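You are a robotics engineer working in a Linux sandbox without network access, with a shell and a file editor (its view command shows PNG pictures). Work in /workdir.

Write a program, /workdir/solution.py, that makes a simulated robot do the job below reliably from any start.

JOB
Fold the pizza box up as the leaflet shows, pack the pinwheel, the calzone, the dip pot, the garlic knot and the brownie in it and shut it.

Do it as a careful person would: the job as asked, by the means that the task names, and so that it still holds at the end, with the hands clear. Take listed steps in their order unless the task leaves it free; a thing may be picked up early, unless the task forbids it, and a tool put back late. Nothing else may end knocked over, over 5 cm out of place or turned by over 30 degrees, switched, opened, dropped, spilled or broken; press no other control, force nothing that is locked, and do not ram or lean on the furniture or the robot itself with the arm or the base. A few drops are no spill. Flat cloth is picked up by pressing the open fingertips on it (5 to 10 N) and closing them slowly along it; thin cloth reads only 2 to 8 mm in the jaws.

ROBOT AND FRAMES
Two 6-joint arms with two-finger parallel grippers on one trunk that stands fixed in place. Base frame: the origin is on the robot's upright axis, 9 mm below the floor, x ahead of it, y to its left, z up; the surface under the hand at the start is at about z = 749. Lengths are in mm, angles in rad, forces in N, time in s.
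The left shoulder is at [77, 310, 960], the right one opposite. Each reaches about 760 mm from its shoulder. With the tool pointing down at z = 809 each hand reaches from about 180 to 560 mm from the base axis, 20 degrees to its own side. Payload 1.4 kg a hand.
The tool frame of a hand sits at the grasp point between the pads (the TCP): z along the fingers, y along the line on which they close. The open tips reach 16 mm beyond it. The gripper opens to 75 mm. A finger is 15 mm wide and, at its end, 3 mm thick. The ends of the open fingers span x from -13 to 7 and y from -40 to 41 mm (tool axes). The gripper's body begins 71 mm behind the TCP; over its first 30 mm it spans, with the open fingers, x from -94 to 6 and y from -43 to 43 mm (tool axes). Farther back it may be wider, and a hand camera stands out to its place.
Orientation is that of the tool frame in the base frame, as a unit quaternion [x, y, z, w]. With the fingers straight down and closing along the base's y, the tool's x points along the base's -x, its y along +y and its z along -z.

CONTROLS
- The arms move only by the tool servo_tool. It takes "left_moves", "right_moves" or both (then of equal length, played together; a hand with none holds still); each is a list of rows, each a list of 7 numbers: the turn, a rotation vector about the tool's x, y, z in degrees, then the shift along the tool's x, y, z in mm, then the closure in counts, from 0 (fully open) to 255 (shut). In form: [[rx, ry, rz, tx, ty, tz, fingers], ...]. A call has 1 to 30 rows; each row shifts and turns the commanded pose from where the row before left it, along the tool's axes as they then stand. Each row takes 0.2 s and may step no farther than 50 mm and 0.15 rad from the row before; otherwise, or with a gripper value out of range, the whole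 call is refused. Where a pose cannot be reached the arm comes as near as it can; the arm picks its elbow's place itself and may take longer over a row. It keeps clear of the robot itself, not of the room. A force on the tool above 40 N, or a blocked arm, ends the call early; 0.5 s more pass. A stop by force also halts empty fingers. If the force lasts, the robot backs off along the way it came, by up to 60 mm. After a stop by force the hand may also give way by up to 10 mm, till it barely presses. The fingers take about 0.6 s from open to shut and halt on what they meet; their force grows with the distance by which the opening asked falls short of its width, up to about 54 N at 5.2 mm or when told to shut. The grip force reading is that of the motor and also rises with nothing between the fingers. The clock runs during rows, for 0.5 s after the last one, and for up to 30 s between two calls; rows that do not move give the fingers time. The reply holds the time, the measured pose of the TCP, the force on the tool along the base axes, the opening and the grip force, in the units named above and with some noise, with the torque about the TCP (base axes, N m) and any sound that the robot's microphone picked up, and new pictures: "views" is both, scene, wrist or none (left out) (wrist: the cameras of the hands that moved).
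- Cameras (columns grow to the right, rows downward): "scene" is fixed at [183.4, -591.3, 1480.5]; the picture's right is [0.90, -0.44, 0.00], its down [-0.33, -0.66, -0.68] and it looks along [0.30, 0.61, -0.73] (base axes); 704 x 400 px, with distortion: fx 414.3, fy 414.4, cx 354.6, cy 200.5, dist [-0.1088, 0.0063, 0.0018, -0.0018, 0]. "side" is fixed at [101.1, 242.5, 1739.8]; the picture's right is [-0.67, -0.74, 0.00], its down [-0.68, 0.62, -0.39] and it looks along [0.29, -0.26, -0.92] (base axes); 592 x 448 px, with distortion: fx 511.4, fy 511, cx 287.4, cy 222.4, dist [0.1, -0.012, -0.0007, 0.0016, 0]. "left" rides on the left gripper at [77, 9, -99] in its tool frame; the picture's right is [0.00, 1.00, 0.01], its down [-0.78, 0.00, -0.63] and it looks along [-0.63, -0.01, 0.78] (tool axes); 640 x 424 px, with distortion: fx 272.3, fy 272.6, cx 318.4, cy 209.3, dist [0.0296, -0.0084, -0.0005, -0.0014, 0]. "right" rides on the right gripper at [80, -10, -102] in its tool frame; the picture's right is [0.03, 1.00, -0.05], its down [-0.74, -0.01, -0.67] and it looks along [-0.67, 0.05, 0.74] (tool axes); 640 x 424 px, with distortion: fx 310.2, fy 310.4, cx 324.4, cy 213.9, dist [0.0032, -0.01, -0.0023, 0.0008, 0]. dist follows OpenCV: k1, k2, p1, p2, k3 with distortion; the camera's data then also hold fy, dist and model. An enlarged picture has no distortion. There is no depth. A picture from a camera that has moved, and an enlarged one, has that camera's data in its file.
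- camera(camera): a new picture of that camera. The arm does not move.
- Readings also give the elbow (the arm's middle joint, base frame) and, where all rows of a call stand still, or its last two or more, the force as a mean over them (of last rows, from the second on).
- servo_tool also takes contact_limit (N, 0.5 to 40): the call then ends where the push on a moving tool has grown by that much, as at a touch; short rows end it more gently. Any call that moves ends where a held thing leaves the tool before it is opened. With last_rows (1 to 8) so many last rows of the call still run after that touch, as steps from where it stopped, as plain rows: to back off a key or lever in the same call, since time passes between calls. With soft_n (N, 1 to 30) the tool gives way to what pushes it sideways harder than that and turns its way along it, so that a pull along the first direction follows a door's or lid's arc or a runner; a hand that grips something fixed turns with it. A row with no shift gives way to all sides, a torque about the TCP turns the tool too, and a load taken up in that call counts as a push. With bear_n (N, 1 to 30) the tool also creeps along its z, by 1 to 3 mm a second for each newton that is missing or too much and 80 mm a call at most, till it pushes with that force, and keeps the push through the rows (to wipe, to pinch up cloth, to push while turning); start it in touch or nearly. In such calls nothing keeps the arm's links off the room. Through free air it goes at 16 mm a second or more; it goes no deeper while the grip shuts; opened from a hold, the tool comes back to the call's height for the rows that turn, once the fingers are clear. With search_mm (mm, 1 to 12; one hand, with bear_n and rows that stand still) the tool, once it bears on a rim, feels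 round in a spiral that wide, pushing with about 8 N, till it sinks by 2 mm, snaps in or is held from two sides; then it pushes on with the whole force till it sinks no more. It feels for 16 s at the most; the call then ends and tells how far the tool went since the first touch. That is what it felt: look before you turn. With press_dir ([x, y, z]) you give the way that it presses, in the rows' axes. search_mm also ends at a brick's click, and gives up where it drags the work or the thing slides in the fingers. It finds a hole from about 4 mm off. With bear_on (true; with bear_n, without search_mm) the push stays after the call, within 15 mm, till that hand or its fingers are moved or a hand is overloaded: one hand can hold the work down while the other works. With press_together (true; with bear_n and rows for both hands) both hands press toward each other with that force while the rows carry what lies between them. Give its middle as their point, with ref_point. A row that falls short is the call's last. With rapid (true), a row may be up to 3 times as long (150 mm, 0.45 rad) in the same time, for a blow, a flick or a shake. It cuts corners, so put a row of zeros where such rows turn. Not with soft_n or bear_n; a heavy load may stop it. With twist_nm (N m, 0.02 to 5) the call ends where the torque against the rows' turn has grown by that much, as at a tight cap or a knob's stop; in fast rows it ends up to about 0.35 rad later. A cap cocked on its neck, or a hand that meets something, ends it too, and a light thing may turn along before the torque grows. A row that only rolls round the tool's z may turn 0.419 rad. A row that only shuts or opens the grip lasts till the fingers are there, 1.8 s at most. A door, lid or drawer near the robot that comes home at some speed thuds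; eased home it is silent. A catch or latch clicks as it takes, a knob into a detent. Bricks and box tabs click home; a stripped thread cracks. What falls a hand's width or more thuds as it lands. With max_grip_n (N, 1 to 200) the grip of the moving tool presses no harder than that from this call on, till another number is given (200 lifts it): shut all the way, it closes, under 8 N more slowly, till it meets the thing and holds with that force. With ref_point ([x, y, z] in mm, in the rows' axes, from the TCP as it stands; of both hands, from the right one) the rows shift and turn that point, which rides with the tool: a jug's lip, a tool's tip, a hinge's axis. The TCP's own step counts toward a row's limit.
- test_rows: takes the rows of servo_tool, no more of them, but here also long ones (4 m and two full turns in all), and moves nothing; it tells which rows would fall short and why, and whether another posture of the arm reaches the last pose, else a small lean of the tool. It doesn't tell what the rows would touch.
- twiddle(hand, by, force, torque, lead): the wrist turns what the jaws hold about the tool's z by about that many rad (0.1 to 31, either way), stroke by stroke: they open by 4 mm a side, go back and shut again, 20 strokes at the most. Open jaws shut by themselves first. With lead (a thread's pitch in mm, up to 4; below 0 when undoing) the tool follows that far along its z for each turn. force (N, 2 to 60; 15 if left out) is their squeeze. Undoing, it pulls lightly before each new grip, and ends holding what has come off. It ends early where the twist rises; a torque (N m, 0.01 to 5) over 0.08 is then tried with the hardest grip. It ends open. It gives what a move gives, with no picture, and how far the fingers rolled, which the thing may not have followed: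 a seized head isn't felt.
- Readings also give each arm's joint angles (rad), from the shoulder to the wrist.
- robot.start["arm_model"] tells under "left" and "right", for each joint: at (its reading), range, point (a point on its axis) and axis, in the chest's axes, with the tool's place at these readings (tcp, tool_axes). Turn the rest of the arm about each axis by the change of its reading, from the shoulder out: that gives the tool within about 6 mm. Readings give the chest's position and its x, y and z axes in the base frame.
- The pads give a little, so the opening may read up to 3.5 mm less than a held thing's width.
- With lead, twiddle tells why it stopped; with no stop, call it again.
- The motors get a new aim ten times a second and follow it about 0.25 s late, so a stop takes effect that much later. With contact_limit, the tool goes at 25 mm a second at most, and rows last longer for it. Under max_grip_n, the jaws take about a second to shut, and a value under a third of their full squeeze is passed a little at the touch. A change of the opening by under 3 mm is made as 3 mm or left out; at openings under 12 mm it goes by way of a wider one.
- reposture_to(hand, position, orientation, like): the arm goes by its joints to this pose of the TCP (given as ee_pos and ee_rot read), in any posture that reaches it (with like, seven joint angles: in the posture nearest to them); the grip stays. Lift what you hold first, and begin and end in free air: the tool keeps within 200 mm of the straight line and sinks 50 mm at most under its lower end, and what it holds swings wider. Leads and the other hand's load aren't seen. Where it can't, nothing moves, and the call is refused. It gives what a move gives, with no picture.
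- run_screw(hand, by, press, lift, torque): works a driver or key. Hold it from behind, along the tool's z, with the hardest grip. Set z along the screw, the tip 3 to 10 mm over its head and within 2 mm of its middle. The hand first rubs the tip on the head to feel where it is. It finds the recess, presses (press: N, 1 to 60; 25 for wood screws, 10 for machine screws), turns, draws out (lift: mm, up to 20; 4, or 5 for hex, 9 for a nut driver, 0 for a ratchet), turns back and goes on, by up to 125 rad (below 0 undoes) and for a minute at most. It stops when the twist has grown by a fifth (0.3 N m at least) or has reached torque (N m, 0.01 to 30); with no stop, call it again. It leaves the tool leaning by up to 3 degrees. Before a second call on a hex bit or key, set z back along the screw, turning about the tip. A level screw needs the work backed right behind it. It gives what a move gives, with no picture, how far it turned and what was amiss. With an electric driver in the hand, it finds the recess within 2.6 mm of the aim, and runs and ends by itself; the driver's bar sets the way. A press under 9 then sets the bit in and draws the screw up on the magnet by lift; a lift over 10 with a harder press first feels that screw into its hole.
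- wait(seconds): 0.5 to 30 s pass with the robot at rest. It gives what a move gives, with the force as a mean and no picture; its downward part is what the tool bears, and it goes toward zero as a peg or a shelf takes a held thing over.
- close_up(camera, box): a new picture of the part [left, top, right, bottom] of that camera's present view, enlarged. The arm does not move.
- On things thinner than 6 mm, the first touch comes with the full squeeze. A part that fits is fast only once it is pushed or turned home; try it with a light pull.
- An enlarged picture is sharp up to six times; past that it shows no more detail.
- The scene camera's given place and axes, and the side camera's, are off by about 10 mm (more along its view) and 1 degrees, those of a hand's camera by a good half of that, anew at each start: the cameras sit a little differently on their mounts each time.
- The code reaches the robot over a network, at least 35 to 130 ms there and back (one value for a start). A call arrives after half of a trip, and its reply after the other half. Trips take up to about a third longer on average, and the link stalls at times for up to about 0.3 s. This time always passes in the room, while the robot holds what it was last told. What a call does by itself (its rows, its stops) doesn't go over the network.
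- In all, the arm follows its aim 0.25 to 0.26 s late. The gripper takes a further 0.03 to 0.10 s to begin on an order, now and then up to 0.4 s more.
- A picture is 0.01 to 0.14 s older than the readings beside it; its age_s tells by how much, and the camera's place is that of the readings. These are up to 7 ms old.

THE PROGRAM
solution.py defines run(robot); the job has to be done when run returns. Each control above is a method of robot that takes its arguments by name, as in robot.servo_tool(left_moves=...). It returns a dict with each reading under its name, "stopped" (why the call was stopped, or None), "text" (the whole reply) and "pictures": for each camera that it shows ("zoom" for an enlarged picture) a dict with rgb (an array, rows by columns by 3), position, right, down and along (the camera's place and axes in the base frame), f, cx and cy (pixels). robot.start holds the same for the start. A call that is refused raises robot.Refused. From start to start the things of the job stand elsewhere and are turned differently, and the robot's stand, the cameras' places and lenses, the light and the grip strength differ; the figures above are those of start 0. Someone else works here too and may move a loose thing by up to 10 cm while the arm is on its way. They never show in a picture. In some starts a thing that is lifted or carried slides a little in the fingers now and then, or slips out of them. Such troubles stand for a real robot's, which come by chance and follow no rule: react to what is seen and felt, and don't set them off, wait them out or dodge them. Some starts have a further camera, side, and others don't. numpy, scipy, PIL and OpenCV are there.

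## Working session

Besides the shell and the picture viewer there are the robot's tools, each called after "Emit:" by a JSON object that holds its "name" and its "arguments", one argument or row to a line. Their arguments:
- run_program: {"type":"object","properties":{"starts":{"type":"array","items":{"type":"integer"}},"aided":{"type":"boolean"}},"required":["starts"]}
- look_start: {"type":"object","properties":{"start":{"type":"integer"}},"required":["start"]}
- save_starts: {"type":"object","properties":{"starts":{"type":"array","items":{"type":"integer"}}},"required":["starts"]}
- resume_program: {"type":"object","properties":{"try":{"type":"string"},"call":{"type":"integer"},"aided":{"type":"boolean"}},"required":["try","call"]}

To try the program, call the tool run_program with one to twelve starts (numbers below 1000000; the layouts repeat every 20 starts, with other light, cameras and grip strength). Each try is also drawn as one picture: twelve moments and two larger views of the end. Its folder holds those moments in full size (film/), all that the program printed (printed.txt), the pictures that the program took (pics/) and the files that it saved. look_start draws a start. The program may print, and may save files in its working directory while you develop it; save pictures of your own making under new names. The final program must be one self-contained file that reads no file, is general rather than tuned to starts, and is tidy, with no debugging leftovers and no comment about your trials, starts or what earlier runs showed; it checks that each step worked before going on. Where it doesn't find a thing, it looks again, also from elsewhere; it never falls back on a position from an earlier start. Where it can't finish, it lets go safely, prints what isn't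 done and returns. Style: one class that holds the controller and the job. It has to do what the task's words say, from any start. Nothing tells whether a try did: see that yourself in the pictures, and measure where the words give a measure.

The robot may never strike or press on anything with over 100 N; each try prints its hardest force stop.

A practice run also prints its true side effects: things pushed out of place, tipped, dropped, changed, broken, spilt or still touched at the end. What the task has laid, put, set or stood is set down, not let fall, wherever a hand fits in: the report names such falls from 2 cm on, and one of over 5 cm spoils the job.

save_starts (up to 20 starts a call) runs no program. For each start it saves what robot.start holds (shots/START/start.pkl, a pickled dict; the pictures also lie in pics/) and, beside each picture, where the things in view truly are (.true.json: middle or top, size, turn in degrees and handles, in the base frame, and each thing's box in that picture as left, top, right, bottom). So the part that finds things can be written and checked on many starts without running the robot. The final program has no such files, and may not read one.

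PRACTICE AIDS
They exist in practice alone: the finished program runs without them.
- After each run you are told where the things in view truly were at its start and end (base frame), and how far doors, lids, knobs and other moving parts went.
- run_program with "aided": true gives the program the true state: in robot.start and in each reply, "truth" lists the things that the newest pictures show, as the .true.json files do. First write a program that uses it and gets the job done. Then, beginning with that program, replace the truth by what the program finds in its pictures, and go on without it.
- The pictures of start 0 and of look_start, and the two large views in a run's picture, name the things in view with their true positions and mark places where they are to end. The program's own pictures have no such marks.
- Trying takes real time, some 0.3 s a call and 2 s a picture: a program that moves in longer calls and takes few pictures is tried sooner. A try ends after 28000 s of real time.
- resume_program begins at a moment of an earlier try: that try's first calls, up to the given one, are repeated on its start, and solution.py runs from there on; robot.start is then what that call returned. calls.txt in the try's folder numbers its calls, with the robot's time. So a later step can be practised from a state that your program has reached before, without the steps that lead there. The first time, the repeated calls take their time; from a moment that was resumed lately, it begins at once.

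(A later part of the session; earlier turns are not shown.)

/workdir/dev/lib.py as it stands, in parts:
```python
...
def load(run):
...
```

```bash
cd /workdir && cat src/b_motion.py src/c_calib.py
```

```text
class Trouble(Exception):
    """A step could not be done as planned."""


class PizzaBoxJob:
    """The controller of the two arms and the job itself."""

    def __init__(self, robot):
        self.robot = robot
        self.reading = robot.start
        self.heard = ""
        self.opening = {hand: OPEN for hand in SIDE}
        self.command = {hand: chain(hand, self.joints(hand))[:2] for hand in SIDE}
        self.errors = {hand: unpack_errors(np.zeros(34)) for hand in SIDE}
        self.friction = {hand: FRICTION.copy() for hand in SIDE}
        self.bias = {hand: np.zeros(6) for hand in SIDE}
        self.fixed, self.mount = {}, {}
        for name, picture in robot.start["pictures"].items():
            view = self.as_view(name, picture)
            if name in SIDE:
                tip, axes = self.command[name]
                self.mount[name] = (axes.T @ (view["position"] - tip), axes.T @ view["axes"])
            else:
                self.fixed[name] = view
        self.box = dict.fromkeys([*PANELS, "x", "y", "z", "yaw"], 0.0)

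    # ------------------------------------------------------------------ moving

    def joints(self, hand):
        """The motors' angles, sharpened by the finer reading of the tool's place."""
        j, s = self.reading[hand + "_joint angles"], -SIDE[hand]
        q = np.array([s * j[0], j[1], j[3], j[4], s * (j[5] - np.pi / 2), s * j[6]])
        axes = chain(hand, q)[1]
        fine = inverse(hand, self.reading[hand + "_ee_pos"] + axes @ TIP, axes)
        return fine if np.max(np.abs(fine - q)) < 0.02 else q

    def width(self, hand):
        return self.reading[hand + "_gripper_width"]

    def lag(self, hand):
        """How far each motor is from its command."""
        return self.joints(hand) - inverse(hand, *self.command[hand])

    def pose(self, hand):
        """The true place of the fingertip and the true axes of the tool."""
        lag = np.clip(self.lag(hand) / (0.5 * FRICTION), -1, 1)
        return true_pose(hand, self.joints(hand), self.errors[hand], lag)

    def motor_angles(self, hand, tip, axes):
        """What the motors read when the fingertip truly has this pose."""
        errors = self.errors[hand]
        lean = turned(errors["lean"])
        tip, axes = (tip - shoulder(hand) - errors["foot"]) @ lean + shoulder(hand), lean.T @ axes
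        q = inverse(hand, tip, axes)
        q = inverse(hand, tip + chain(hand, q)[0] - chain(hand, q, errors["links"])[0], axes)
        return q - errors["zero"] - errors["sag"] * gravity_torques(hand, q)

    def rows(self, hand, poses):
        """The rows that lead from the present command through poses of the fingertip."""
        rows, closure = [], int(round(255 * (1 - self.opening[hand] / OPEN)))
        for (p0, r0), (p1, r1) in zip([self.command[hand], *poses], poses):
            row = [*np.degrees(turn_of(r0.T @ r1)), *(r0.T @ (p1 - r1 @ TIP - p0) + TIP)]
            rows.append([*map(float, row), closure])
        return rows

    def play(self, tracks, squeeze=200):
        """Send lists of commanded joint angles, one entry a row, to one or both arms."""
        reach = LOWER - [0, 0, 0.12, 0, 0, 0]
        poses = {hand: [chain(hand, np.clip(q, reach, UPPER))[:2] for q in tracks[hand]] for hand in tracks}
        while True:
            poses = {hand: between(self.command[hand], poses[hand], 46, 0.145) for hand in poses}
            count = max(map(len, poses.values()))
            poses = {hand: way + way[-1:] * (count - len(way)) for hand, way in poses.items()}
            done = min(count, 30)
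            rows = {hand + "_moves": self.rows(hand, way[:done]) for hand, way in poses.items()}
            verdict = self.robot.test_rows(**rows)["text"]
            if "short" in verdict:
                raise Trouble(verdict[verdict.find("("):])
            self.reading = self.robot.servo_tool(**rows, max_grip_n=squeeze)
            self.command.update({hand: way[done - 1] for hand, way in poses.items()})
            self.heard += "".join(re.findall(r"heard:.*", self.reading["text"]))
            if stopped := self.reading["stopped"]:
                self.command = {hand: chain(hand, self.joints(hand))[:2] for hand in SIDE}
                if "left the tool" not in stopped:
                    raise Trouble(stopped)
                done = int(re.search(r"\d+", stopped + " 1")[0])
            if done >= count:
                return
            poses = {hand: way[done:] for hand, way in poses.items()}

    def lead(self, hand, q, way):
        """What a command needs beyond q for joints that move that way (-1 to 1) to get there."""
        friction = self.friction[hand].copy()
        friction[1] *= 0.3 + 0.075 * abs(gravity_torques(hand, q)[1])
        return friction * way + self.bias[hand]

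    def track(self, hand, stops, step, rest):
        """Commands that take the fingertip through stops: place, axes and perhaps force and torque."""
        q0, way, track = self.joints(hand), np.zeros(6), []
        for tip, axes, *load in between(self.pose(hand), stops, step, min(0.12, step / 100)):
            q = self.motor_angles(hand, tip, axes)
            way = np.clip(way + (q - q0) / np.radians(0.15), -1, 1)
            push = joint_torques(hand, q, *load) / STIFFNESS if load else 0.0
            track.append(q + self.lead(hand, q, way) + push)
            q0 = q
        return track + track[-1:] * rest

    def move(self, hand, *stops, step=20, rest=0, squeeze=200):
        self.play({hand: self.track(hand, stops, step, rest)}, squeeze)

    def swing(self, goals, rest=0):
        """Go to poses in free air along straight lines of the joints."""
        tracks = {}
        for hand, (tip, axes, *_) in goals.items():
            q0, q1 = self.joints(hand), self.motor_angles(hand, tip, axes)
            start = self.pose(hand)[0]
            count = int(max(np.linalg.norm(tip - start) / 32, np.max(np.abs(q1 - q0)) / 0.12)) + 1
            tips, turns = true_pose(hand, np.linspace(q0, q1, count + 1)[1:], self.errors[hand])
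            tips[:, 2] = np.maximum(tips[:, 2], min(start[2], tip[2]))
            tracks[hand] = self.track(hand, list(zip(tips, turns)), 44, rest)
        self.play(tracks)

    def parking(self, hand):
        return np.array([230.0, 520.0 * SIDE[hand], 990.0]), facing(180 + 40 * SIDE[hand])

    def park(self, *hands):
        self.swing({hand: self.parking(hand) for hand in hands})

    def at(self, x, y, z):
        """A point of the box frame in the base frame."""
        return self.along([x, y, z]) + [self.box["x"], self.box["y"], self.box["z"]]

    def along(self, vector):
        """A direction or axes of the box frame in the base frame."""
        return rz(self.box["yaw"]) @ np.asarray(vector, float)

    def local(self, point):
        """A point of the base frame in the box frame."""
        return (point - self.at(0, 0, 0)) @ rz(self.box["yaw"])

    def placed(self, stops):
        """Stops of the box frame in the base frame."""
        return [(self.at(*tip), *map(self.along, rest)) for tip, *rest in stops]

    def approach(self, routine):
        """Swing the hands to where they begin a routine."""
        firsts = {part["hand"]: part for part in reversed(routine)}
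        self.opening.update({hand: part["opening"] for hand, part in firsts.items()})
        self.swing({hand: self.placed(part["stops"])[0] for hand, part in firsts.items()})

    def perform(self, routine):
        for part in routine:
            self.opening[part["hand"]] = part["opening"]
            self.move(part["hand"], *self.placed(part["stops"]),
                      step=part["step"], rest=part["rest"], squeeze=part["squeeze"])
            self.tr(part)

    # ------------------------------------------------------------------ pictures

    @staticmethod
    def as_view(name, picture):
        axes = np.stack([picture["right"], picture["down"], picture["along"]], 1)
        return {"name": name, "rgb": np.asarray(picture["rgb"]), "axes": turned(turn_of(axes)),
                "position": np.array(picture["position"], float), "f": picture["f"],
                "fy": picture.get("fy", picture["f"]), "cx": picture["cx"], "cy": picture["cy"],
                "dist": np.array(picture.get("dist", np.zeros(5)), float)}

    def camera_pose(self, hand, tip, axes, errors):
        lens, aim = self.mount[hand]
        return tip + axes @ (lens + errors["lens"]), axes @ turned(errors["aim"]) @ aim

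    def look(self, name, points=None):
        """A new picture, enlarged round points if given, with the camera's place as well as it is known."""
        if name in SIDE:
            position, axes = self.camera_pose(name, *self.pose(name), self.errors[name])
        else:
            position, axes = self.fixed[name]["position"], self.fixed[name]["axes"]
        if points is None:
            picture = self.robot.camera(camera=name)["pictures"][name]
        else:
            pixels, size = project(self.fixed[name], points)[0], np.array(self.fixed[name]["rgb"].shape[1::-1])
            frame = np.r_[np.clip(pixels.min(0) - 12, 0, size - 40), np.clip(pixels.max(0) + 12, 40, size)]
            picture = self.robot.close_up(camera=name, box=[int(v) for v in frame])["pictures"]["zoom"]
        return {**self.as_view(name, picture), "position": position, "axes": axes}

    # ------------------------------------------------------------------ calibration on the flat blank

    def find_blank(self, views, table):
        """Set the box's pose to where the outline of the flat blank fits the views best."""
        cell = 4.0
        xs, ys = np.arange(-150, 950, cell), np.arange(-800, 900, cell)
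        grid = np.stack([*np.meshgrid(xs, ys, indexing="ij"), np.full((len(xs), len(ys)), table)], -1)
        best = (-np.inf, None)
        for view in views:
            pixels, inside = project(view, grid)
            plan = np.log(sample(view["rgb"].min(2).astype(np.float32), pixels) + 40)
            plan = cv2.GaussianBlur(plan, (0, 0), 1.2)
            slope = np.stack(np.gradient(plan), -1)
            slope = np.float32(slope / (np.linalg.norm(slope, axis=-1, keepdims=True) + 0.02) * inside[..., None])
            for yaw in np.arange(-60, 60.1, 1.5):
                r = rz(yaw)[:2, :2]
                cells = np.round(EDGE_POINTS[:, :2] @ r.T / cell).astype(int)
                low = cells.min(0)
                pattern = np.zeros((*(cells.max(0) - low + 1), 2), np.float32)
                np.add.at(pattern, tuple((cells - low).T), -EDGE_NORMALS[:, :2] @ r.T)
                _, score, _, (j, i) = cv2.minMaxLoc(cv2.matchTemplate(slope, pattern, cv2.TM_CCORR))
                if score > best[0]:
                    best = (score, {"x": xs[i - low[0]], "y": ys[j - low[1]], "z": table - CARD, "yaw": yaw})
        self.box.update(best[1])
        return best[0] / len(EDGE_POINTS)

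    def fit_camera(self, view, doubt):
        """The camera's pose in the box frame from the flat blank's outline; doubt is in degrees."""
        turn = self.along(np.eye(3))
        first = turn.T @ (view["position"] - self.at(0, 0, 0))
        view = {**view, "position": first, "axes": turn.T @ view["axes"]}
        light = view["rgb"].min(2).astype(np.float32)
        pixels, inside = project(view, EDGE_POINTS - 12 * EDGE_NORMALS)
        if inside.sum() < 60:
            return None
        white = np.percentile(sample(light, pixels[inside]), 75)
        dark = cv2.morphologyEx(np.uint8(view["rgb"].max(2) < 0.3 * white), cv2.MORPH_OPEN, np.ones((9, 9)))
        free = 1 - cv2.dilate(dark, np.ones((9, 9)))
        soft = cv2.GaussianBlur(np.clip(light / white, 0.5, 0.9), (0, 0), 2.5)
        scale = 0.015 * np.linalg.norm(EDGE_POINTS - first, axis=1, keepdims=True)
        pairs = np.stack([EDGE_POINTS - scale * EDGE_NORMALS, EDGE_POINTS + scale * EDGE_NORMALS])[:, ::3]

        def contrast(axes):
            pixels, inside = project({**view, "axes": axes}, pairs)
            values = sample(soft, pixels)
            return np.sum(np.clip(values[0] - values[1], -0.15, 0.15) * inside.all(0) * sample(free, pixels[1], 0))

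        steps = np.radians(np.linspace(-doubt, doubt, int(doubt / 1.2) * 2 + 1))
        view["axes"] = max((view["axes"] @ turned([a, b, c]) for a in steps for b in steps
                            for c in 0.7 * steps[::2]), key=contrast)
        light = cv2.GaussianBlur(light, (0, 0), 0.7)

        def shifted(x):
            return {**view, "position": view["position"] + x[:3], "axes": view["axes"] @ turned(x[3:] / 200)}

        for reach in (14, 10, 7, 4, 3, 2, 2)[0 if doubt > 4 else 2:]:
            pixels, inside = project(view, EDGE_POINTS)
            along = unit(project(view, EDGE_POINTS + 0.5 * np.cross(UP, EDGE_NORMALS))[0] - pixels)
            normals = along[:, ::-1] * [-1, 1]
            offsets, strength = self.strongest_edge(light, pixels, normals, reach)
            found = pixels + normals * offsets[:, None]
            inside &= sample(free, found, 0) > 0
            use = inside & (strength > 0.03 * white)
            if use.sum() < 60:
                return None

            def misfit(x):
                miss = np.sum((project(shifted(x), EDGE_POINTS[use])[0] - found[use]) * normals[use], 1)
                return np.r_[miss, (view["position"] + x[:3] - first) / 30]

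            fit = least_squares(misfit, np.zeros(6), loss="cauchy", f_scale=reach / 5)
            view = shifted(fit.x)
        share = np.sum(np.abs(fit.fun[:-3]) < 0.8) / inside.sum()
        if share < 0.6:
            return None
        spread = np.linalg.inv(fit.jac.T @ fit.jac / 0.6 ** 2 + 1e-4 * np.eye(6)) + 0.3 ** 2 * np.eye(6)
        return {**view, "weight": np.linalg.inv(np.linalg.cholesky(spread)), "white": white, "share": share}

    @staticmethod
    def strongest_edge(image, pixels, normals, reach):
        """How far along each normal the image darkens most steeply, and by how much."""
        steps = np.arange(-reach - 1, reach + 1.01, 0.5)
        profiles = sample(image, pixels[:, None] + normals[:, None] * steps[:, None], 3)
        drops = profiles[:, :-2] - profiles[:, 2:]
        best, rows = drops[:, 1:-1].argmax(1) + 1, np.arange(len(pixels))
        before, peak, after = drops[rows, best - 1], drops[rows, best], drops[rows, best + 1]
        fine = np.clip(0.25 * (before - after) / np.minimum(before - 2 * peak + after, -1e-6), -0.5, 0.5)
        return steps[best + 1] + fine, peak * (peak >= np.maximum(before, after))

    def find_fingertips(self, hand, view):
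        """The pixels of those open fingertips that show against a bright ground."""
        lens, aim = self.mount[hand]
        guesses, _ = project({**view, "position": lens, "axes": aim}, TIP_CORNERS - TIP)
        roots, _ = project({**view, "position": lens, "axes": aim}, [[0, -47, -45], [0, 47, -45]])
        light = cv2.resize(view["rgb"].max(2).astype(np.float32), None, fx=3, fy=3, interpolation=cv2.INTER_CUBIC)
        tips = []
        for index, (guess, root) in enumerate(zip(np.int32(guesses * 3), np.int32(roots * 3))):
            left, top = guess[0] - 180, max(guess[1] - 180, 0)
            window = light[top:root[1], left:left + 360]
            black = np.percentile(window, 4)
            _, labels, stats, _ = cv2.connectedComponentsWithStats(np.uint8(window < 0.55 * black + 0.45 * view["white"]))
            if len(stats) < 2:
                continue
            ys, xs = np.nonzero(labels == 1 + stats[1:, 4].argmax())
            if ys.min() > 10 and np.ptp(xs[ys < ys.min() + 45]) < 75:
                tips.append((index, (np.array([left + xs[ys < ys.min() + 5].mean() + 0.5, top + ys.min()])) / 3 - 0.5))
        return tips

    def calibration_poses(self, hand, view, count):
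        """Varied poses above the blank from which the hand's camera sees much of its outline."""
        random, options = np.random.default_rng(0), []
        for _ in range(3000):
            tip = self.at(*random.uniform([-140, -200, 60], [140, 300, 150]))
            axes = facing(*random.uniform([0, -35], [360, 10])) @ rx(random.uniform(-35, 35))
            q = self.motor_angles(hand, tip, axes)
            lens, aim = self.camera_pose(hand, tip, axes, self.errors[hand])
            if slack(q) < 0.1 or min(lens[0], (tip + axes @ [-95, 0, -90])[0], chain(hand, q)[2][4, 0]) < 210:
                continue
            pixels, inside = project({**view, "position": lens, "axes": aim}, self.along(EDGE_POINTS.T).T + self.at(0, 0, 0))
            if np.sum(inside & (pixels[:, 1] < 290)) > 230:
                options.append((q, tip, axes))
        angles = np.array([option[0] for option in options])
        scaled = angles / angles.std(0)
        chosen = [int(np.argmin(np.linalg.norm(scaled - scaled.mean(0), axis=1)))]
        while len(chosen) < count:
            chosen.append(int(np.argmax(np.linalg.norm(scaled[:, None] - scaled[chosen], axis=2).min(1))))
        return [options[k][1:] for k in sorted(chosen, key=lambda k: angles[k, 5] * SIDE[hand])]

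    def survey(self, hand):
        """Look at the flat blank from many poses; note what each tells about the arm."""
        shots, tips, lags = [], [], []
        self.opening[hand] = OPEN
        for tip, axes in self.calibration_poses(hand, self.look(hand), 12):
            before = self.joints(hand)
            self.swing({hand: (tip, axes)}, rest=2)
            q = self.joints(hand)
            lags.append((q - before, self.lag(hand), gravity_torques(hand, q)))
            shot = self.fit_camera(self.look(hand), 9)
            if shot:
                shots.append({**shot, "q": q, "lag": np.clip(self.lag(hand) / (0.5 * FRICTION), -1, 1),
                              "load": gravity_torques(hand, q)})
                tips += self.find_fingertips(hand, shot)
        self.park(hand)
        moved, lag, load = np.array(lags).transpose(1, 2, 0)
        for j in range(6):
            way = np.sign(moved[j]) * (0.3 + 0.075 * np.abs(load[j]) if j == 1 else 1)
            use = np.abs(moved[j]) > 0.03
            rows = np.r_[np.c_[way, np.ones(len(way))][use], [[1, 0], [0, 1.5]]]
            fit = np.linalg.lstsq(rows, np.r_[-lag[j][use], FRICTION[j], 0], rcond=None)[0]
            self.friction[hand][j], self.bias[hand][j] = fit
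        return shots, {k: np.median([p for i, p in tips if i == k], 0) for k in {i for i, _ in tips}}

    def adjust(self, shots, tips, fixed):
        """Fit the errors of both arms and the blank's pose to all that the cameras saw."""
        keys = ("x", "y", "z", "yaw")

        def miss(shot, position, axes, x):
            turn = rz(x[3]).T
            return np.r_[turn @ (position - x[:3]) - shot["position"],
                         200 * cv2.Rodrigues(shot["axes"].T @ turn @ axes)[0][:, 0]]

        def arm_misfit(hand, x, vector):
            errors, parts = unpack_errors(vector), [vector]
            for shot in shots[hand]:
                pose = true_pose(hand, shot["q"], errors, shot["lag"], shot["load"])
                parts.append(shot["weight"] @ miss(shot, *self.camera_pose(hand, *pose, errors), x))
            lens, aim = self.camera_pose(hand, TIP, np.eye(3), errors)
            pixels, _ = project({**shots[hand][0], "position": lens, "axes": aim}, TIP_CORNERS)
            return np.concatenate(parts + [(pixels[k] - seen) / 0.7 for k, seen in tips[hand].items()])

        def misfit(x):
            parts = [arm_misfit("left", x, x[4:38]), arm_misfit("right", x, x[38:])]
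            for name, shot in fixed.items():
                parts.append(miss(shot, self.fixed[name]["position"], self.fixed[name]["axes"], x) / [12, 12, 12, 3, 3, 3])
            return np.concatenate(parts)

        x = least_squares(misfit, np.r_[[self.box[k] for k in keys], np.zeros(68)], max_nfev=8, method="trf").x
        fit = least_squares(misfit, x, loss="soft_l1", f_scale=2.5, max_nfev=8)
        self.box.update(zip(keys, fit.x))
        self.errors = {"left": unpack_errors(fit.x[4:38]), "right": unpack_errors(fit.x[38:])}
        for name, shot in fixed.items():
            self.fixed[name].update(position=self.at(*shot["position"]), axes=self.along(shot["axes"]))
        return float(np.sqrt(np.mean(fit.fun ** 2)))

    def sight_blank(self):
        """Find the blank with the fixed cameras; gives their poses in its frame."""
        shots, places = {}, []
        for name in self.fixed:
            view = self.look(name)
            self.find_blank([view], 745.0)
            if shot := self.fit_camera(view, 3):
                turn = view["axes"] @ shot["axes"].T
                yaw = np.degrees(np.arctan2(turn[1, 0], turn[0, 0]))
                places.append([*(view["position"] - turn @ shot["position"]), yaw])
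                close = self.look(name, EDGE_POINTS @ turn.T + places[-1][:3])
                close.update(position=self.at(*shot["position"]), axes=self.along(shot["axes"]))
                fine = self.fit_camera(close, 0) or shot
                shots[name] = {**shot, "position": fine["position"], "axes": fine["axes"]}
                self.note(name, shot["share"], fine["share"], fine["position"] - shot["position"])
        if not shots:
            raise Trouble("the flat blank is not in view")
        self.box.update(zip(("x", "y", "z", "yaw"), np.mean(places, 0)))
        return shots

    def calibrate(self):
        """Find the blank and use it to measure how the arms and cameras truly stand."""
        self.park(*SIDE)
        fixed, shots, tips = self.sight_blank(), {}, {}
        for hand in SIDE:
            shots[hand], tips[hand] = self.survey(hand)
            self.note(hand, len(shots[hand]), tips[hand], np.degrees(self.friction[hand]), np.degrees(self.bias[hand]))
        rms = self.adjust(shots, tips, fixed)
        self.note("adjusted", rms, [self.box[k] for k in ("x", "y", "z", "yaw")])
        self.keep("cal", (shots, tips, fixed))
```

```bash
cd /workdir && cat build.py dev/devrun.py dev/lib.py dev/prim.py dev/x5.py last.sh
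```

```text
"""build.py EXP [RUN MARK]: dev build.  build.py final: the final program."""
import sys,glob,pickle,base64,zlib,re
src=''.join(open(f).read() for f in sorted(glob.glob('/workdir/src/*.py')))
if sys.argv[1]=='final':
    src=''.join(l for l in src.splitlines(True) if not re.match(r'\s*self\.(note|keep|mark|tr|shot)\(',l))
else:
    st=''
    if len(sys.argv)>2:
        d=glob.glob(f'/workdir/runs/{sys.argv[2]}*')[0]; k=pickle.load(open(d+'/kept.pkl','rb'))['mark '+sys.argv[3]]
        print('resume',d.split('/')[-1],'call',k['n']); st=base64.b64encode(zlib.compress(pickle.dumps(k))).decode()
    src+=f'\nSTATE={st!r}\n'+open('/workdir/dev/devrun.py').read()+open('/workdir/dev/prim.py').read()+open(f'/workdir/dev/{sys.argv[1]}.py').read()
compile(src,'solution.py','exec'); open('/workdir/solution.py','w').write(src)


import pickle, time, base64, zlib, traceback, copy
np.set_printoptions(precision=1, suppress=True, linewidth=220)
TRUE = {'left side':'near side','right side':'far side','left front ear':'near front ear','right front ear':'far front ear','left back ear':'near back ear','right back ear':'far back ear','front wall':'front wall','wall top':'wall top','inner wall':'inner wall','back wall':'back wall','lid':'lid','left lid wing':'near wing','right lid wing':'far wing','lid flap':'flap'}
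def strip(o):
    if isinstance(o, dict): return {k: (np.zeros(v.shape[:2]+(0,), np.uint8) if k == 'rgb' else strip(v)) for k, v in o.items()}
    if isinstance(o, (list, tuple)): return type(o)(strip(v) for v in o)
    return copy.deepcopy(o)
def fmt(v):
    if isinstance(v, (float, np.floating)): return '%.2f' % v if abs(v) < 10 else '%.1f' % v
    if isinstance(v, dict): return '{' + ', '.join(f'{k}: {fmt(x)}' for k, x in v.items()) + '}'
    if isinstance(v, (list, tuple)): return '[' + ', '.join(fmt(x) for x in v) + ']'
    return str(v)
class Tap:
    def __init__(s, robot):
        s.r = robot; s.start = robot.start; s.Refused = robot.Refused; s.n = 0; s.log = []; s.truth = {}; s.job = None; s.said = {}
    def __getattr__(s, name):
        f = getattr(s.r, name)
        def g(**k):
            r = f(**k); s.n += 1
            if name == 'test_rows': return r
            for t in r.get('truth') or []: s.truth[t['name']] = {**t, 'n': s.n}
            s.log.append({**strip(r), 'n': s.n, 'call': name, 'state': s.job.state() if r.get('pictures') else None, 'cmd': dict(s.job.command)})
            extra = [l for l in r['text'].split('\n') if name == 'servo_tool' and not l.startswith(('clock', 'left_', 'right_', 'chest', 'left joints', 'right joints', 'stops so far'))]
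            if r.get('stopped') or extra: s.job.note('!!', str(r.get('stopped') or extra)[:110])
            return r
        return g
class Dev(PizzaBoxJob):
    def __init__(s, robot):
        t = Tap(robot); t.job = s; s.kept = {}; s.out = open('notes.txt', 'w')
        super().__init__(t)
        if STATE:
            st = pickle.loads(zlib.decompress(base64.b64decode(STATE))); t.n = st.pop('n'); s.__dict__.update(st)
    def state(s): return {**strip({k: v for k, v in s.__dict__.items() if k not in ('robot', 'kept', 'out')}), 'n': s.robot.n}
    def note(s, *a): print(f'[{s.robot.n} {s.reading["clock"]:.0f}s]', *map(fmt, a), file=s.out, flush=True)
    def keep(s, k, v): s.kept[k] = strip(v)
    def mark(s, k): s.kept['mark ' + k] = s.state(); s.note('MARK', k)
    def tr(s, tag='', pic=False):
        if pic: s.shot()
        if isinstance(tag, dict):
            h = tag['hand']; p, r = s.pose(h); e = s.local(p) - tag['stops'][-1][0]
            tag = '%s %s e%s r%s w%.1f g%.0f' % (h[0].upper(), np.int32(np.round(s.local(p))), np.int32(np.round(e)), np.int32(np.round(np.degrees(turn_of(s.along(np.eye(3)).T @ r @ tag['stops'][-1][1].T)))), s.width(h), s.reading[h + '_gripper_force'])
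            tag = re.sub(r'\[ +', '[', re.sub(' +', ' ', tag))
        T = s.robot.truth; n = s.robot.n; o = []
        if 'pizza box' in T:
            b = T['pizza box']; short = lambda k: ''.join(w[0] for w in k.split()) if k not in ('front wall', 'lid', 'flap') else k.split()[0]
            now = {short(v): T['pizza box ' + k]['now'] for k, v in TRUE.items() if 'pizza box ' + k in T and T['pizza box ' + k]['n'] == n}
            if b['n'] == n: now.update(X=b['centre'][0], Y=b['centre'][1], YAW=b['yaw'], TILT=b.get('tilt', 0))
                if abs(v - s.robot.said.get(k, 0)) > 1.01: s.robot.said[k] = v; o.append('%s=%.0f' % (k, v))
        s.note(tag, '|', *o)
    def shot(s, p=(0, 0, 20), w=420, cams=('scene', 'side')):
        for c in cams:
            v = s.fixed[c]; P = s.at(*p); (u, vv), _ = project(v, P); r = v['f'] * w / 2 / np.linalg.norm(P - v['position']); H, W = v['rgb'].shape[:2]
            s.robot.close_up(camera=c, box=[int(max(0, u - r)), int(max(0, vv - r * .7)), int(min(W, u + r)), int(min(H, vv + r * .7))])
def run(robot):
    j = Dev(robot)
    t0 = time.time()
    try: experiment(j)
    except Exception: j.note('\n'.join([l for l in traceback.format_exc().split('\n') if '^^' not in l and not l.startswith('  File')][2:]))
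    j.note('real', time.time() - t0, 'cpu', time.process_time())
    pickle.dump(j.robot.log, open('log.pkl', 'wb')); pickle.dump(j.kept, open('kept.pkl', 'wb'))
def force(j,h):
    q=j.joints(h); tip,_,P,A=chain(h,q); J=np.cross(A,tip-P)/1000; w=1/(FRICTION*STIFFNESS)
    return rz(-np.radians(j.box['yaw']))@np.linalg.lstsq(J*w[:,None],-(j.lag(h)+j.bias[h])*STIFFNESS*w,rcond=None)[0]
D=np.radians
def S(j,p,R,C=TIP,f=(0,0,0),m=(0,0,0)):
    R=j.along(R); o=R@(np.array(C)-TIP); return (j.at(*p)-o,R,j.along(f),j.along(m)+np.cross(o,j.along(f))/1000)
def loc(j,h,C=TIP):
    p,r=j.pose(h); return rz(-np.radians(j.box['yaw']))@(p+r@(np.array(C)-TIP)-j.at(0,0,0))
def rel(j,h,v,step=20):
    p,r=j.pose(h); j.move(step=step,**{h:[(p+j.along(v),r)]})
def truebox(j):
    T=j.robot.truth
    if not T: j.look('side')
    n=T['pizza box']['n']; A=[[0,0]]; B=[T['pizza box']['centre'][:2]]
    for k,v in TRUE.items():
        t=T.get('pizza box '+k)
        if t: j.box[v]=t['now']
        if t and t['n']==n and PANELS[v][0]=='base': A.append(PANELS[v][1]); B.append(t['pivot'][:2])
    a=np.array(A)@[1,1j]; b=np.array(B)@[1,1j]; y=np.angle(np.vdot(a-a.mean(),b-b.mean())+2000*np.exp(1j*D(T['pizza box']['yaw']))); c=b.mean()-a.mean()*np.exp(1j*y)
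    t=np.array([c.real,c.imag,np.degrees(y)])
    if not hasattr(j,'off'): j.off=np.array([j.box[k] for k in ('x','y','yaw')])-t
    j.box.update(zip(('x','y','yaw'),t+j.off))
def hold(j,h,p,R,f=15):
    j.grip[h]=SHUT; p=np.array(p,float)
    j.swing(**{h:S(j,p+[0,0,90],R)[:2]}); j.move(step=12,rest=1,**{h:[S(j,p+[0,0,5],R),S(j,p,R),S(j,p,R,f=-3*UP),S(j,p,R,f=-f/2*UP),S(j,p,R,f=-f*UP)]})
def T(j,h,t,C=TIP):
    z=rz(-D(j.box['yaw']))@j.pose(h)[1][:,2]
    j.tr(t+' C'+str(loc(j,h,C))+' tilt'+str(np.degrees(np.arctan2(z[:2],-z[2])))+' F'+str(force(j,h))+' w%.1f g%.0f'%(j.reading[h+'_gripper_width'],j.reading[h+'_gripper_force']))
def follow(j,h,stops,C=TIP,tag='',cap=14,gain=.7,step=5,load=None,holder=None):
    load=np.zeros(3) if load is None else load
    for p,R,f,m in stops:
        o=R@(np.array(C)-TIP); k={h:[(p,R,f+load,m+np.cross(o,load)/1000)]}
        if holder: k[OTHER[h]]=[(*holder[:2],holder[2]-(f+load)*[.7,.7,0])]
        j.move(step=step,**k)
        p1,R1=j.pose(h); e=p+o-p1-R1@(np.array(C)-TIP); tip,_,P,A=chain(h,j.joints(h)); J=np.cross(A,tip+o-P)
        load=load+gain*np.linalg.solve(J.T@(J/STIFFNESS[:,None])/1000,e); load*=min(1,cap/np.linalg.norm(load))
        if tag: B=rz(-D(j.box['yaw'])); j.tr(tag+' C'+str(loc(j,h,C))+' e'+str(B@e)+' F'+str(B@(f+load))+' w%.1f'%j.reading[h+'_gripper_width'])
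    return load
import glob,pickle,json,os,sys
exec(''.join(open(f).read() for f in sorted(glob.glob('/workdir/src/*.py'))))
np.set_printoptions(precision=2,suppress=True,linewidth=200)
PizzaBoxJob.note=lambda s,*a:print(*a)
PizzaBoxJob.keep=PizzaBoxJob.mark=PizzaBoxJob.tr=lambda s,*a,**k:None
class Fake:
    def __init__(s,st): s.start=st
def from_start(n): return PizzaBoxJob(Fake(pickle.load(open(f'/workdir/shots/{n}/start.pkl','rb'))))
def true_start(n):
    return {t['name']:t for f in glob.glob(f'/workdir/shots/{n}/pics/*.true.json') for t in json.load(open(f))['things']}
def rundir(run): return glob.glob(f'/workdir/runs/{run}*')[0]
def kept(run): return pickle.load(open(rundir(run)+'/kept.pkl','rb'))
def from_state(st):
    import copy
    j=PizzaBoxJob.__new__(PizzaBoxJob); j.__dict__.update(copy.deepcopy(st)); return j
def load(run):
    d=rundir(run); log=pickle.load(open(d+'/log.pkl','rb'))
    fs=[f for f in sorted(glob.glob(d+'/pics/*.png'),key=lambda f:int(os.path.basename(f).split('_')[0])) if '/000_' not in f][::-1]
    for e in log[::-1]:
        for k,p in (e.get('pictures') or {}).items():
            f=next(f for f in fs if f.endswith(k+'.png')); fs.remove(f)
            p['rgb']=cv2.imread(f)[:,:,::-1].copy(); p['file']=f
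    return log
D=np.radians
FOODS=('pinwheel','calzone','dip pot','garlic knot','brownie')
def truebox(j):
    j.look('side'); T=j.robot.truth
    n=T['pizza box']['n']; A=[[0,0]]; B=[T['pizza box']['centre'][:2]]
    for k,v in TRUE.items():
        t=T.get('pizza box '+k)
        if t: j.box[v]=t['now']
        if t and t['n']==n and PANELS[v][0]=='base': A.append(PANELS[v][1]); B.append(t['pivot'][:2])
    a=np.array(A)@[1,1j]; b=np.array(B)@[1,1j]; y=np.angle(np.vdot(a-a.mean(),b-b.mean())+2000*np.exp(1j*D(T['pizza box']['yaw']))); c=b.mean()-a.mean()*np.exp(1j*y)
    t=np.array([c.real,c.imag,np.degrees(y)])
    if not hasattr(j,'off'): j.off=np.array([j.box[k] for k in ('x','y','yaw')])-t; j.note('off',j.off,j.box['z']+1.5-T['pizza box']['centre'][2])
    j.box.update(zip(('x','y','yaw'),t+j.off))
def experiment(j):
    j.calibrate(); truebox(j); j.mark('cal')
    T=dict(j.robot.truth); F=np.array([T[k]['centre'] for k in FOODS if k in T]); z=j.box['z']
    for c in j.fixed: j.look(c,np.r_[F+[60,60,0],F-[60,60,0]])
    mid=F.mean(0); out=np.linalg.svd(F[:,:2]-mid[:2])[2][1]; out=np.r_[out*np.sign(out[0]),0]
    def free(h,tip,R,w=60):
        b=hand_balls(tip,R,w); return (slack(j.motor_angles(h,tip,R))>.05)&(((b[...,:3]-mid)@out+b[...,3]-.25*(b[...,2]-z)).max(-1)<45)&((b[...,2]-b[...,3])[...,62:].min(-1)>z+10)
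    rng=np.random.default_rng(0)
    for h,ks in (('left',(4,3,2)),('right',(0,1,2))):
        for k in ks:
            f=F[np.argsort(F[:,1])[k]]; N=4000
            tip=f+rng.uniform([-250,-200,90],[50,200,200],(N,3)); R=facing(rng.uniform(0,360,N),rng.uniform(-30,40,N))@rx(rng.uniform(-30,30,N))
            c,A=j.camera_pose(h,tip,R,j.errors[h]); d=unit(f-c); v=apply(np.swapaxes(A,1,2),d)
            ok=free(h,tip,R)&(abs(v[:,0]/v[:,2])<.5)&(v[:,1]/v[:,2]>-.45)&(v[:,1]/v[:,2]<-.15)&(v[:,2]>0)
            if not ok.any(): j.note('no view'); continue
            i=np.argmax(ok*-d[:,2]); j.swing({h:(tip[i],R[i])},rest=2); j.look(h); j.note('view',np.degrees(np.arccos(-d[i,2])))
        j.park(h)
    H=np.arange(0,360,5.); P=np.arange(0,-56,-5.); R=rz(H)[:,None]@facing(0,P)[None]
    for k in FOODS:
        j.look('side'); t=j.robot.truth[k]; p=np.array([*(t['centre'][:2]+j.off[:2]),z+9]); best=[]
        m={'calzone':180,'brownie':90}.get(k,1); mis=abs((H-t['yaw']+m/2)%m-m/2)[:,None]
        for h in SIDE:
            tip=p+8*R[...,2]*[1,1,0]; cost=np.where(free(h,tip,R)&free(h,tip+70*UP,R),mis-.5*P,1e9); i=np.unravel_index(cost.argmin(),cost.shape); best.append((cost[i],h,i))
        cost,h,i=min(best); j.note(k,t['centre'],t['yaw'],h,'cost',cost,H[i[0]],P[i[1]])
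        if cost>1e8: continue
        r=R[i]; g=tip[i]; j.opening[h]=70; j.swing({h:(g+70*UP,r)},rest=1); j.look(h); t2=j.robot.truth[k]
        if np.hypot(*(np.array(t2['centre'])-t['centre'])[:2])>6: j.note('MOVED at hover',t2); j.park(h); continue
        j.move(h,(g,r),step=10,rest=1); j.look(h); t2=j.robot.truth[k]; e=j.pose(h)[0]-g
        if np.hypot(*(np.array(t2['centre'])-t['centre'])[:2])>6: j.note('MOVED low',t2)
        j.opening[h]=SHUT; j.move(h,(g,r),rest=8,squeeze=4.5); w=j.width(h); gf=j.reading[h+'_gripper_force']
        j.move(h,(g+70*UP,r),step=12,squeeze=4.5); j.look(h); j.note('  e',e,'w',w,j.width(h),gf,j.robot.truth[k]['centre'],j.robot.truth[k].get('tilt'))
        j.move(h,(g+1*UP,r),step=10,rest=1,squeeze=4.5); j.opening[h]=min(75,w+15); j.move(h,(g+UP,r),rest=2); j.move(h,(g+70*UP,r)); j.park(h)
    for c in j.fixed: j.look(c)
    truebox(j); h='right'; R=rx(0)@facing(180); b0=dict(j.box)
    r=[act(h,OPEN,stop((0,40,60),R),stop((0,40,6),R),stop((0,40,4),R,force=-3*UP),stop((0,40,4),R,force=-8*UP),rest=1)]
    j.approach(r); j.perform(r)
    j.box.update(x=b0['x']-15,y=b0['y']-40,yaw=b0['yaw']-4); want=dict(j.box); j.perform([act(h,OPEN,stop((0,40,4),R,force=-8*UP),step=6,rest=2),act(h,OPEN,stop((0,40,4),R),stop((0,40,60),R))])
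    j.park(h); truebox(j); j.note('drag miss',[j.box[k]-want[k] for k in ('x','y','yaw')])
    j.opening={h:SHUT for h in SIDE}; j.swing({h:j.parking(h) for h in SIDE},rest=5); j.note([j.reading[h+'_gripper_force'] for h in SIDE])
#!/bin/bash
# last.sh [n pics] [cols] [scale]: notes of the newest run, montage of its last pictures in pics/m.png
d=$(ls -d /workdir/runs/*/ | sort | tail -1); echo $d; cat $d/notes.txt | sed "s, L \[.*\] T , T ," | cut -c1-${W:-260}
[ -n "$1" ] && python3 /workdir/mont.py /workdir/pics/m.png ${2:-2} ${3:-0.7} $(ls $d/pics/*${K:-zoom}.png | sort -V | tail -$1)
```

```bash
cd /workdir && for f in dev/c1.py dev/c2.py dev/c3.py; do echo "## $f"; cat $f; done; head -8 runs/044_start10/notes.txt | cut -c1-300; ls runs/044_start10 runs/007_start7 runs/008_start4 runs/004_start7; python3 - <<'E'
import pickle
s=pickle.load(open('/workdir/shots/10/start.pkl','rb'))
print(s['arm_model']['right'])
E
```

```text
## dev/c1.py
exec(open('/workdir/dev/lib.py').read())
for run in sys.argv[1:]:
    K=kept(run); j=from_state(K['mark cal']); shots,tips,fixed=K['cal']
    for h in SIDE:
        o=[]
        for s in shots[h]:
            p,A=j.camera_pose(h,*true_pose(h,s['q'],j.errors[h],s['lag'],s['load']),j.errors[h])
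            m=np.r_[j.local(p)-s['position'],200*turn_of(s['axes'].T@rz(-j.box['yaw'])@A)]
            o.append('%.1f/%.0f(%.2f)'%(np.linalg.norm(s['weight']@m),np.linalg.norm(m[:3]),s['share']))
        print(run,h,*o)
## dev/c2.py
exec(open('/workdir/dev/lib.py').read())
np.set_printoptions(precision=1)
for run,h in [a.split(':') for a in sys.argv[1:]]:
    K=kept(run); j=from_state(K['mark cal']); shots,tips,fixed=K['cal']; L=pickle.load(open(rundir(run)+'/log.pkl','rb'))
    E=[e for e in L if h in (e.get('pictures') or {})]; e0={**j.errors[h]}
    for s in shots[h]:
        e=min(E,key=lambda e:abs(from_state(e['state']).joints(h)-s['q']).max()); tip,ax=chain(h,s['q'])[:2]
        creep=np.linalg.norm(e['pictures'][h]['position']-tip-ax@j.mount[h][0])
        def f(dq):
            p,A=j.camera_pose(h,*true_pose(h,s['q']+np.radians(dq),e0,s['lag'],s['load']),e0)
            return np.r_[s['weight']@np.r_[j.local(p)-s['position'],200*turn_of(s['axes'].T@rz(-j.box['yaw'])@A)],dq*.3]
        print('%4.1f creep %.1f'%(np.linalg.norm(f(np.zeros(6))),creep),'dq',least_squares(f,np.zeros(6)).x,'q',np.int32(np.degrees(s['q'])),'load',np.round(s['load'][3:],2).tolist(),'lag',np.int32(np.round(s['lag'])))
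    print({k:np.degrees(e0[k]) for k in ('zero','sag','play')},e0['lens'])
## dev/c3.py
exec(open('/workdir/dev/lib.py').read())
ims=[]
for run,h,k in (('044_start10','left',8),('044_start10','right',1),('044_start10','right',10),('044_start12','left',7)):
    K=kept(run); j=from_state(K['mark cal']); s=K['cal'][0][h][k]; L=load(run)
    e=min([e for e in L if h in (e.get('pictures') or {})],key=lambda e:abs(from_state(e['state']).joints(h)-s['q']).max())
    im=e['pictures'][h]['rgb'][:,:,::-1].copy(); p,ins=project({**s,'rgb':im},EDGE_POINTS)
    for u in p[ins]: cv2.circle(im,tuple(np.int32(u+.5)),1,(0,0,255),-1)
    c,A=j.camera_pose(h,*true_pose(h,s['q'],j.errors[h],s['lag'],s['load']),j.errors[h])
    print(j.local(c)-s['position'],np.degrees(turn_of(s['axes'].T@rz(-j.box['yaw'])@A)),np.sqrt(np.diag(np.linalg.inv(s['weight'].T@s['weight']))),e['pictures'][h].get('age_s'))
    p,ins=project({**s,'rgb':im,'position':j.local(c),'axes':rz(-j.box['yaw'])@A},EDGE_POINTS)
    for u in p[ins][::2]: cv2.circle(im,tuple(np.int32(u+.5)),1,(255,0,0),-1)
    ims.append(im)
cv2.imwrite('/workdir/pics/m.png',np.vstack([np.hstack(ims[:2]),np.hstack(ims[2:])]))
[4 3s] scene 0.84 0.86 [-0.9 -0.1  2.5]
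[6 3s] side 1.00 1.00 [-1.1 -0.2  0.2]
[45 62s] left 11 {0: [231.7 196.5], 1: [410.7 187.8]} [0.3 1.7 1.2 1.1 1.2 0.8] [ 0.  -0.1 -0.5  0.2  0.1  0. ]
[86 122s] right 12 {0: [277.7 172.5], 1: [425.6 195.5]} [0.3 1.6 0.8 1.2 0.9 0.9] [-0.1 -0.3 -0.   0.1  0.   0.1]
[86 122s] adjusted 2.56 [436.5, -107.0, 741.1, 5.62]
[87 122s] off [-0.6 -5.9 -0.5] 4.57
[87 122s] MARK cal
[92 129s] view 4.17
runs/004_start7:
calls.txt
film
film.png
log.pkl
pics
printed.txt
solution.py

runs/007_start7:
calls.txt
film
film.png
kept.pkl
log.pkl
notes.txt
pics
printed.txt
solution.py

runs/008_start4:
calls.txt
film
film.png
kept.pkl
log.pkl
notes.txt
pics
printed.txt
solution.py

runs/044_start10:
calls.txt
film
film.png
kept.pkl
log.pkl
notes.txt
pics
printed.txt
solution.py
{'at': [0.46583, 0.1494, 0.0, 1.60239, 1.37864, 1.55422, 0.4592], 'range': [[-2.58309, 3.01942], [-1.53589, 2.05949], [0.0, 0.0], [0.03491, 3.05433], [-1.53589, 1.53589], [0.03491, 3.10669], [-2.05949, 2.05949]], 'point': [[60.0, -300.0, -40.9], [77.9, -291.0, 0.0], [77.9, -291.0, 0.0], [112.9, -273.4, 261.1], [337.9, -160.3, 276.0], [374.0, -142.2, 202.5], [338.8, -159.2, 166.7]], 'axis': [[0.0, 0.0, 1.0], [-0.4492, 0.8935, 0.0], [0.0, 0.0, 0.0], [-0.4492, 0.8935, 0.0], [-0.4492, 0.8935, 0.0], [-0.8934, -0.4491, -0.0112], [0.0026, 0.0198, -0.9998]], 'slides': [False, False, False, False, False, False, False], 'tcp': [295.1, -156.9, 35.6], 'tool_axes': [[-1.0, -0.0066, -0.0027], [-0.0067, 0.9998, 0.0198], [0.0026, 0.0198, -0.9998]]}
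```

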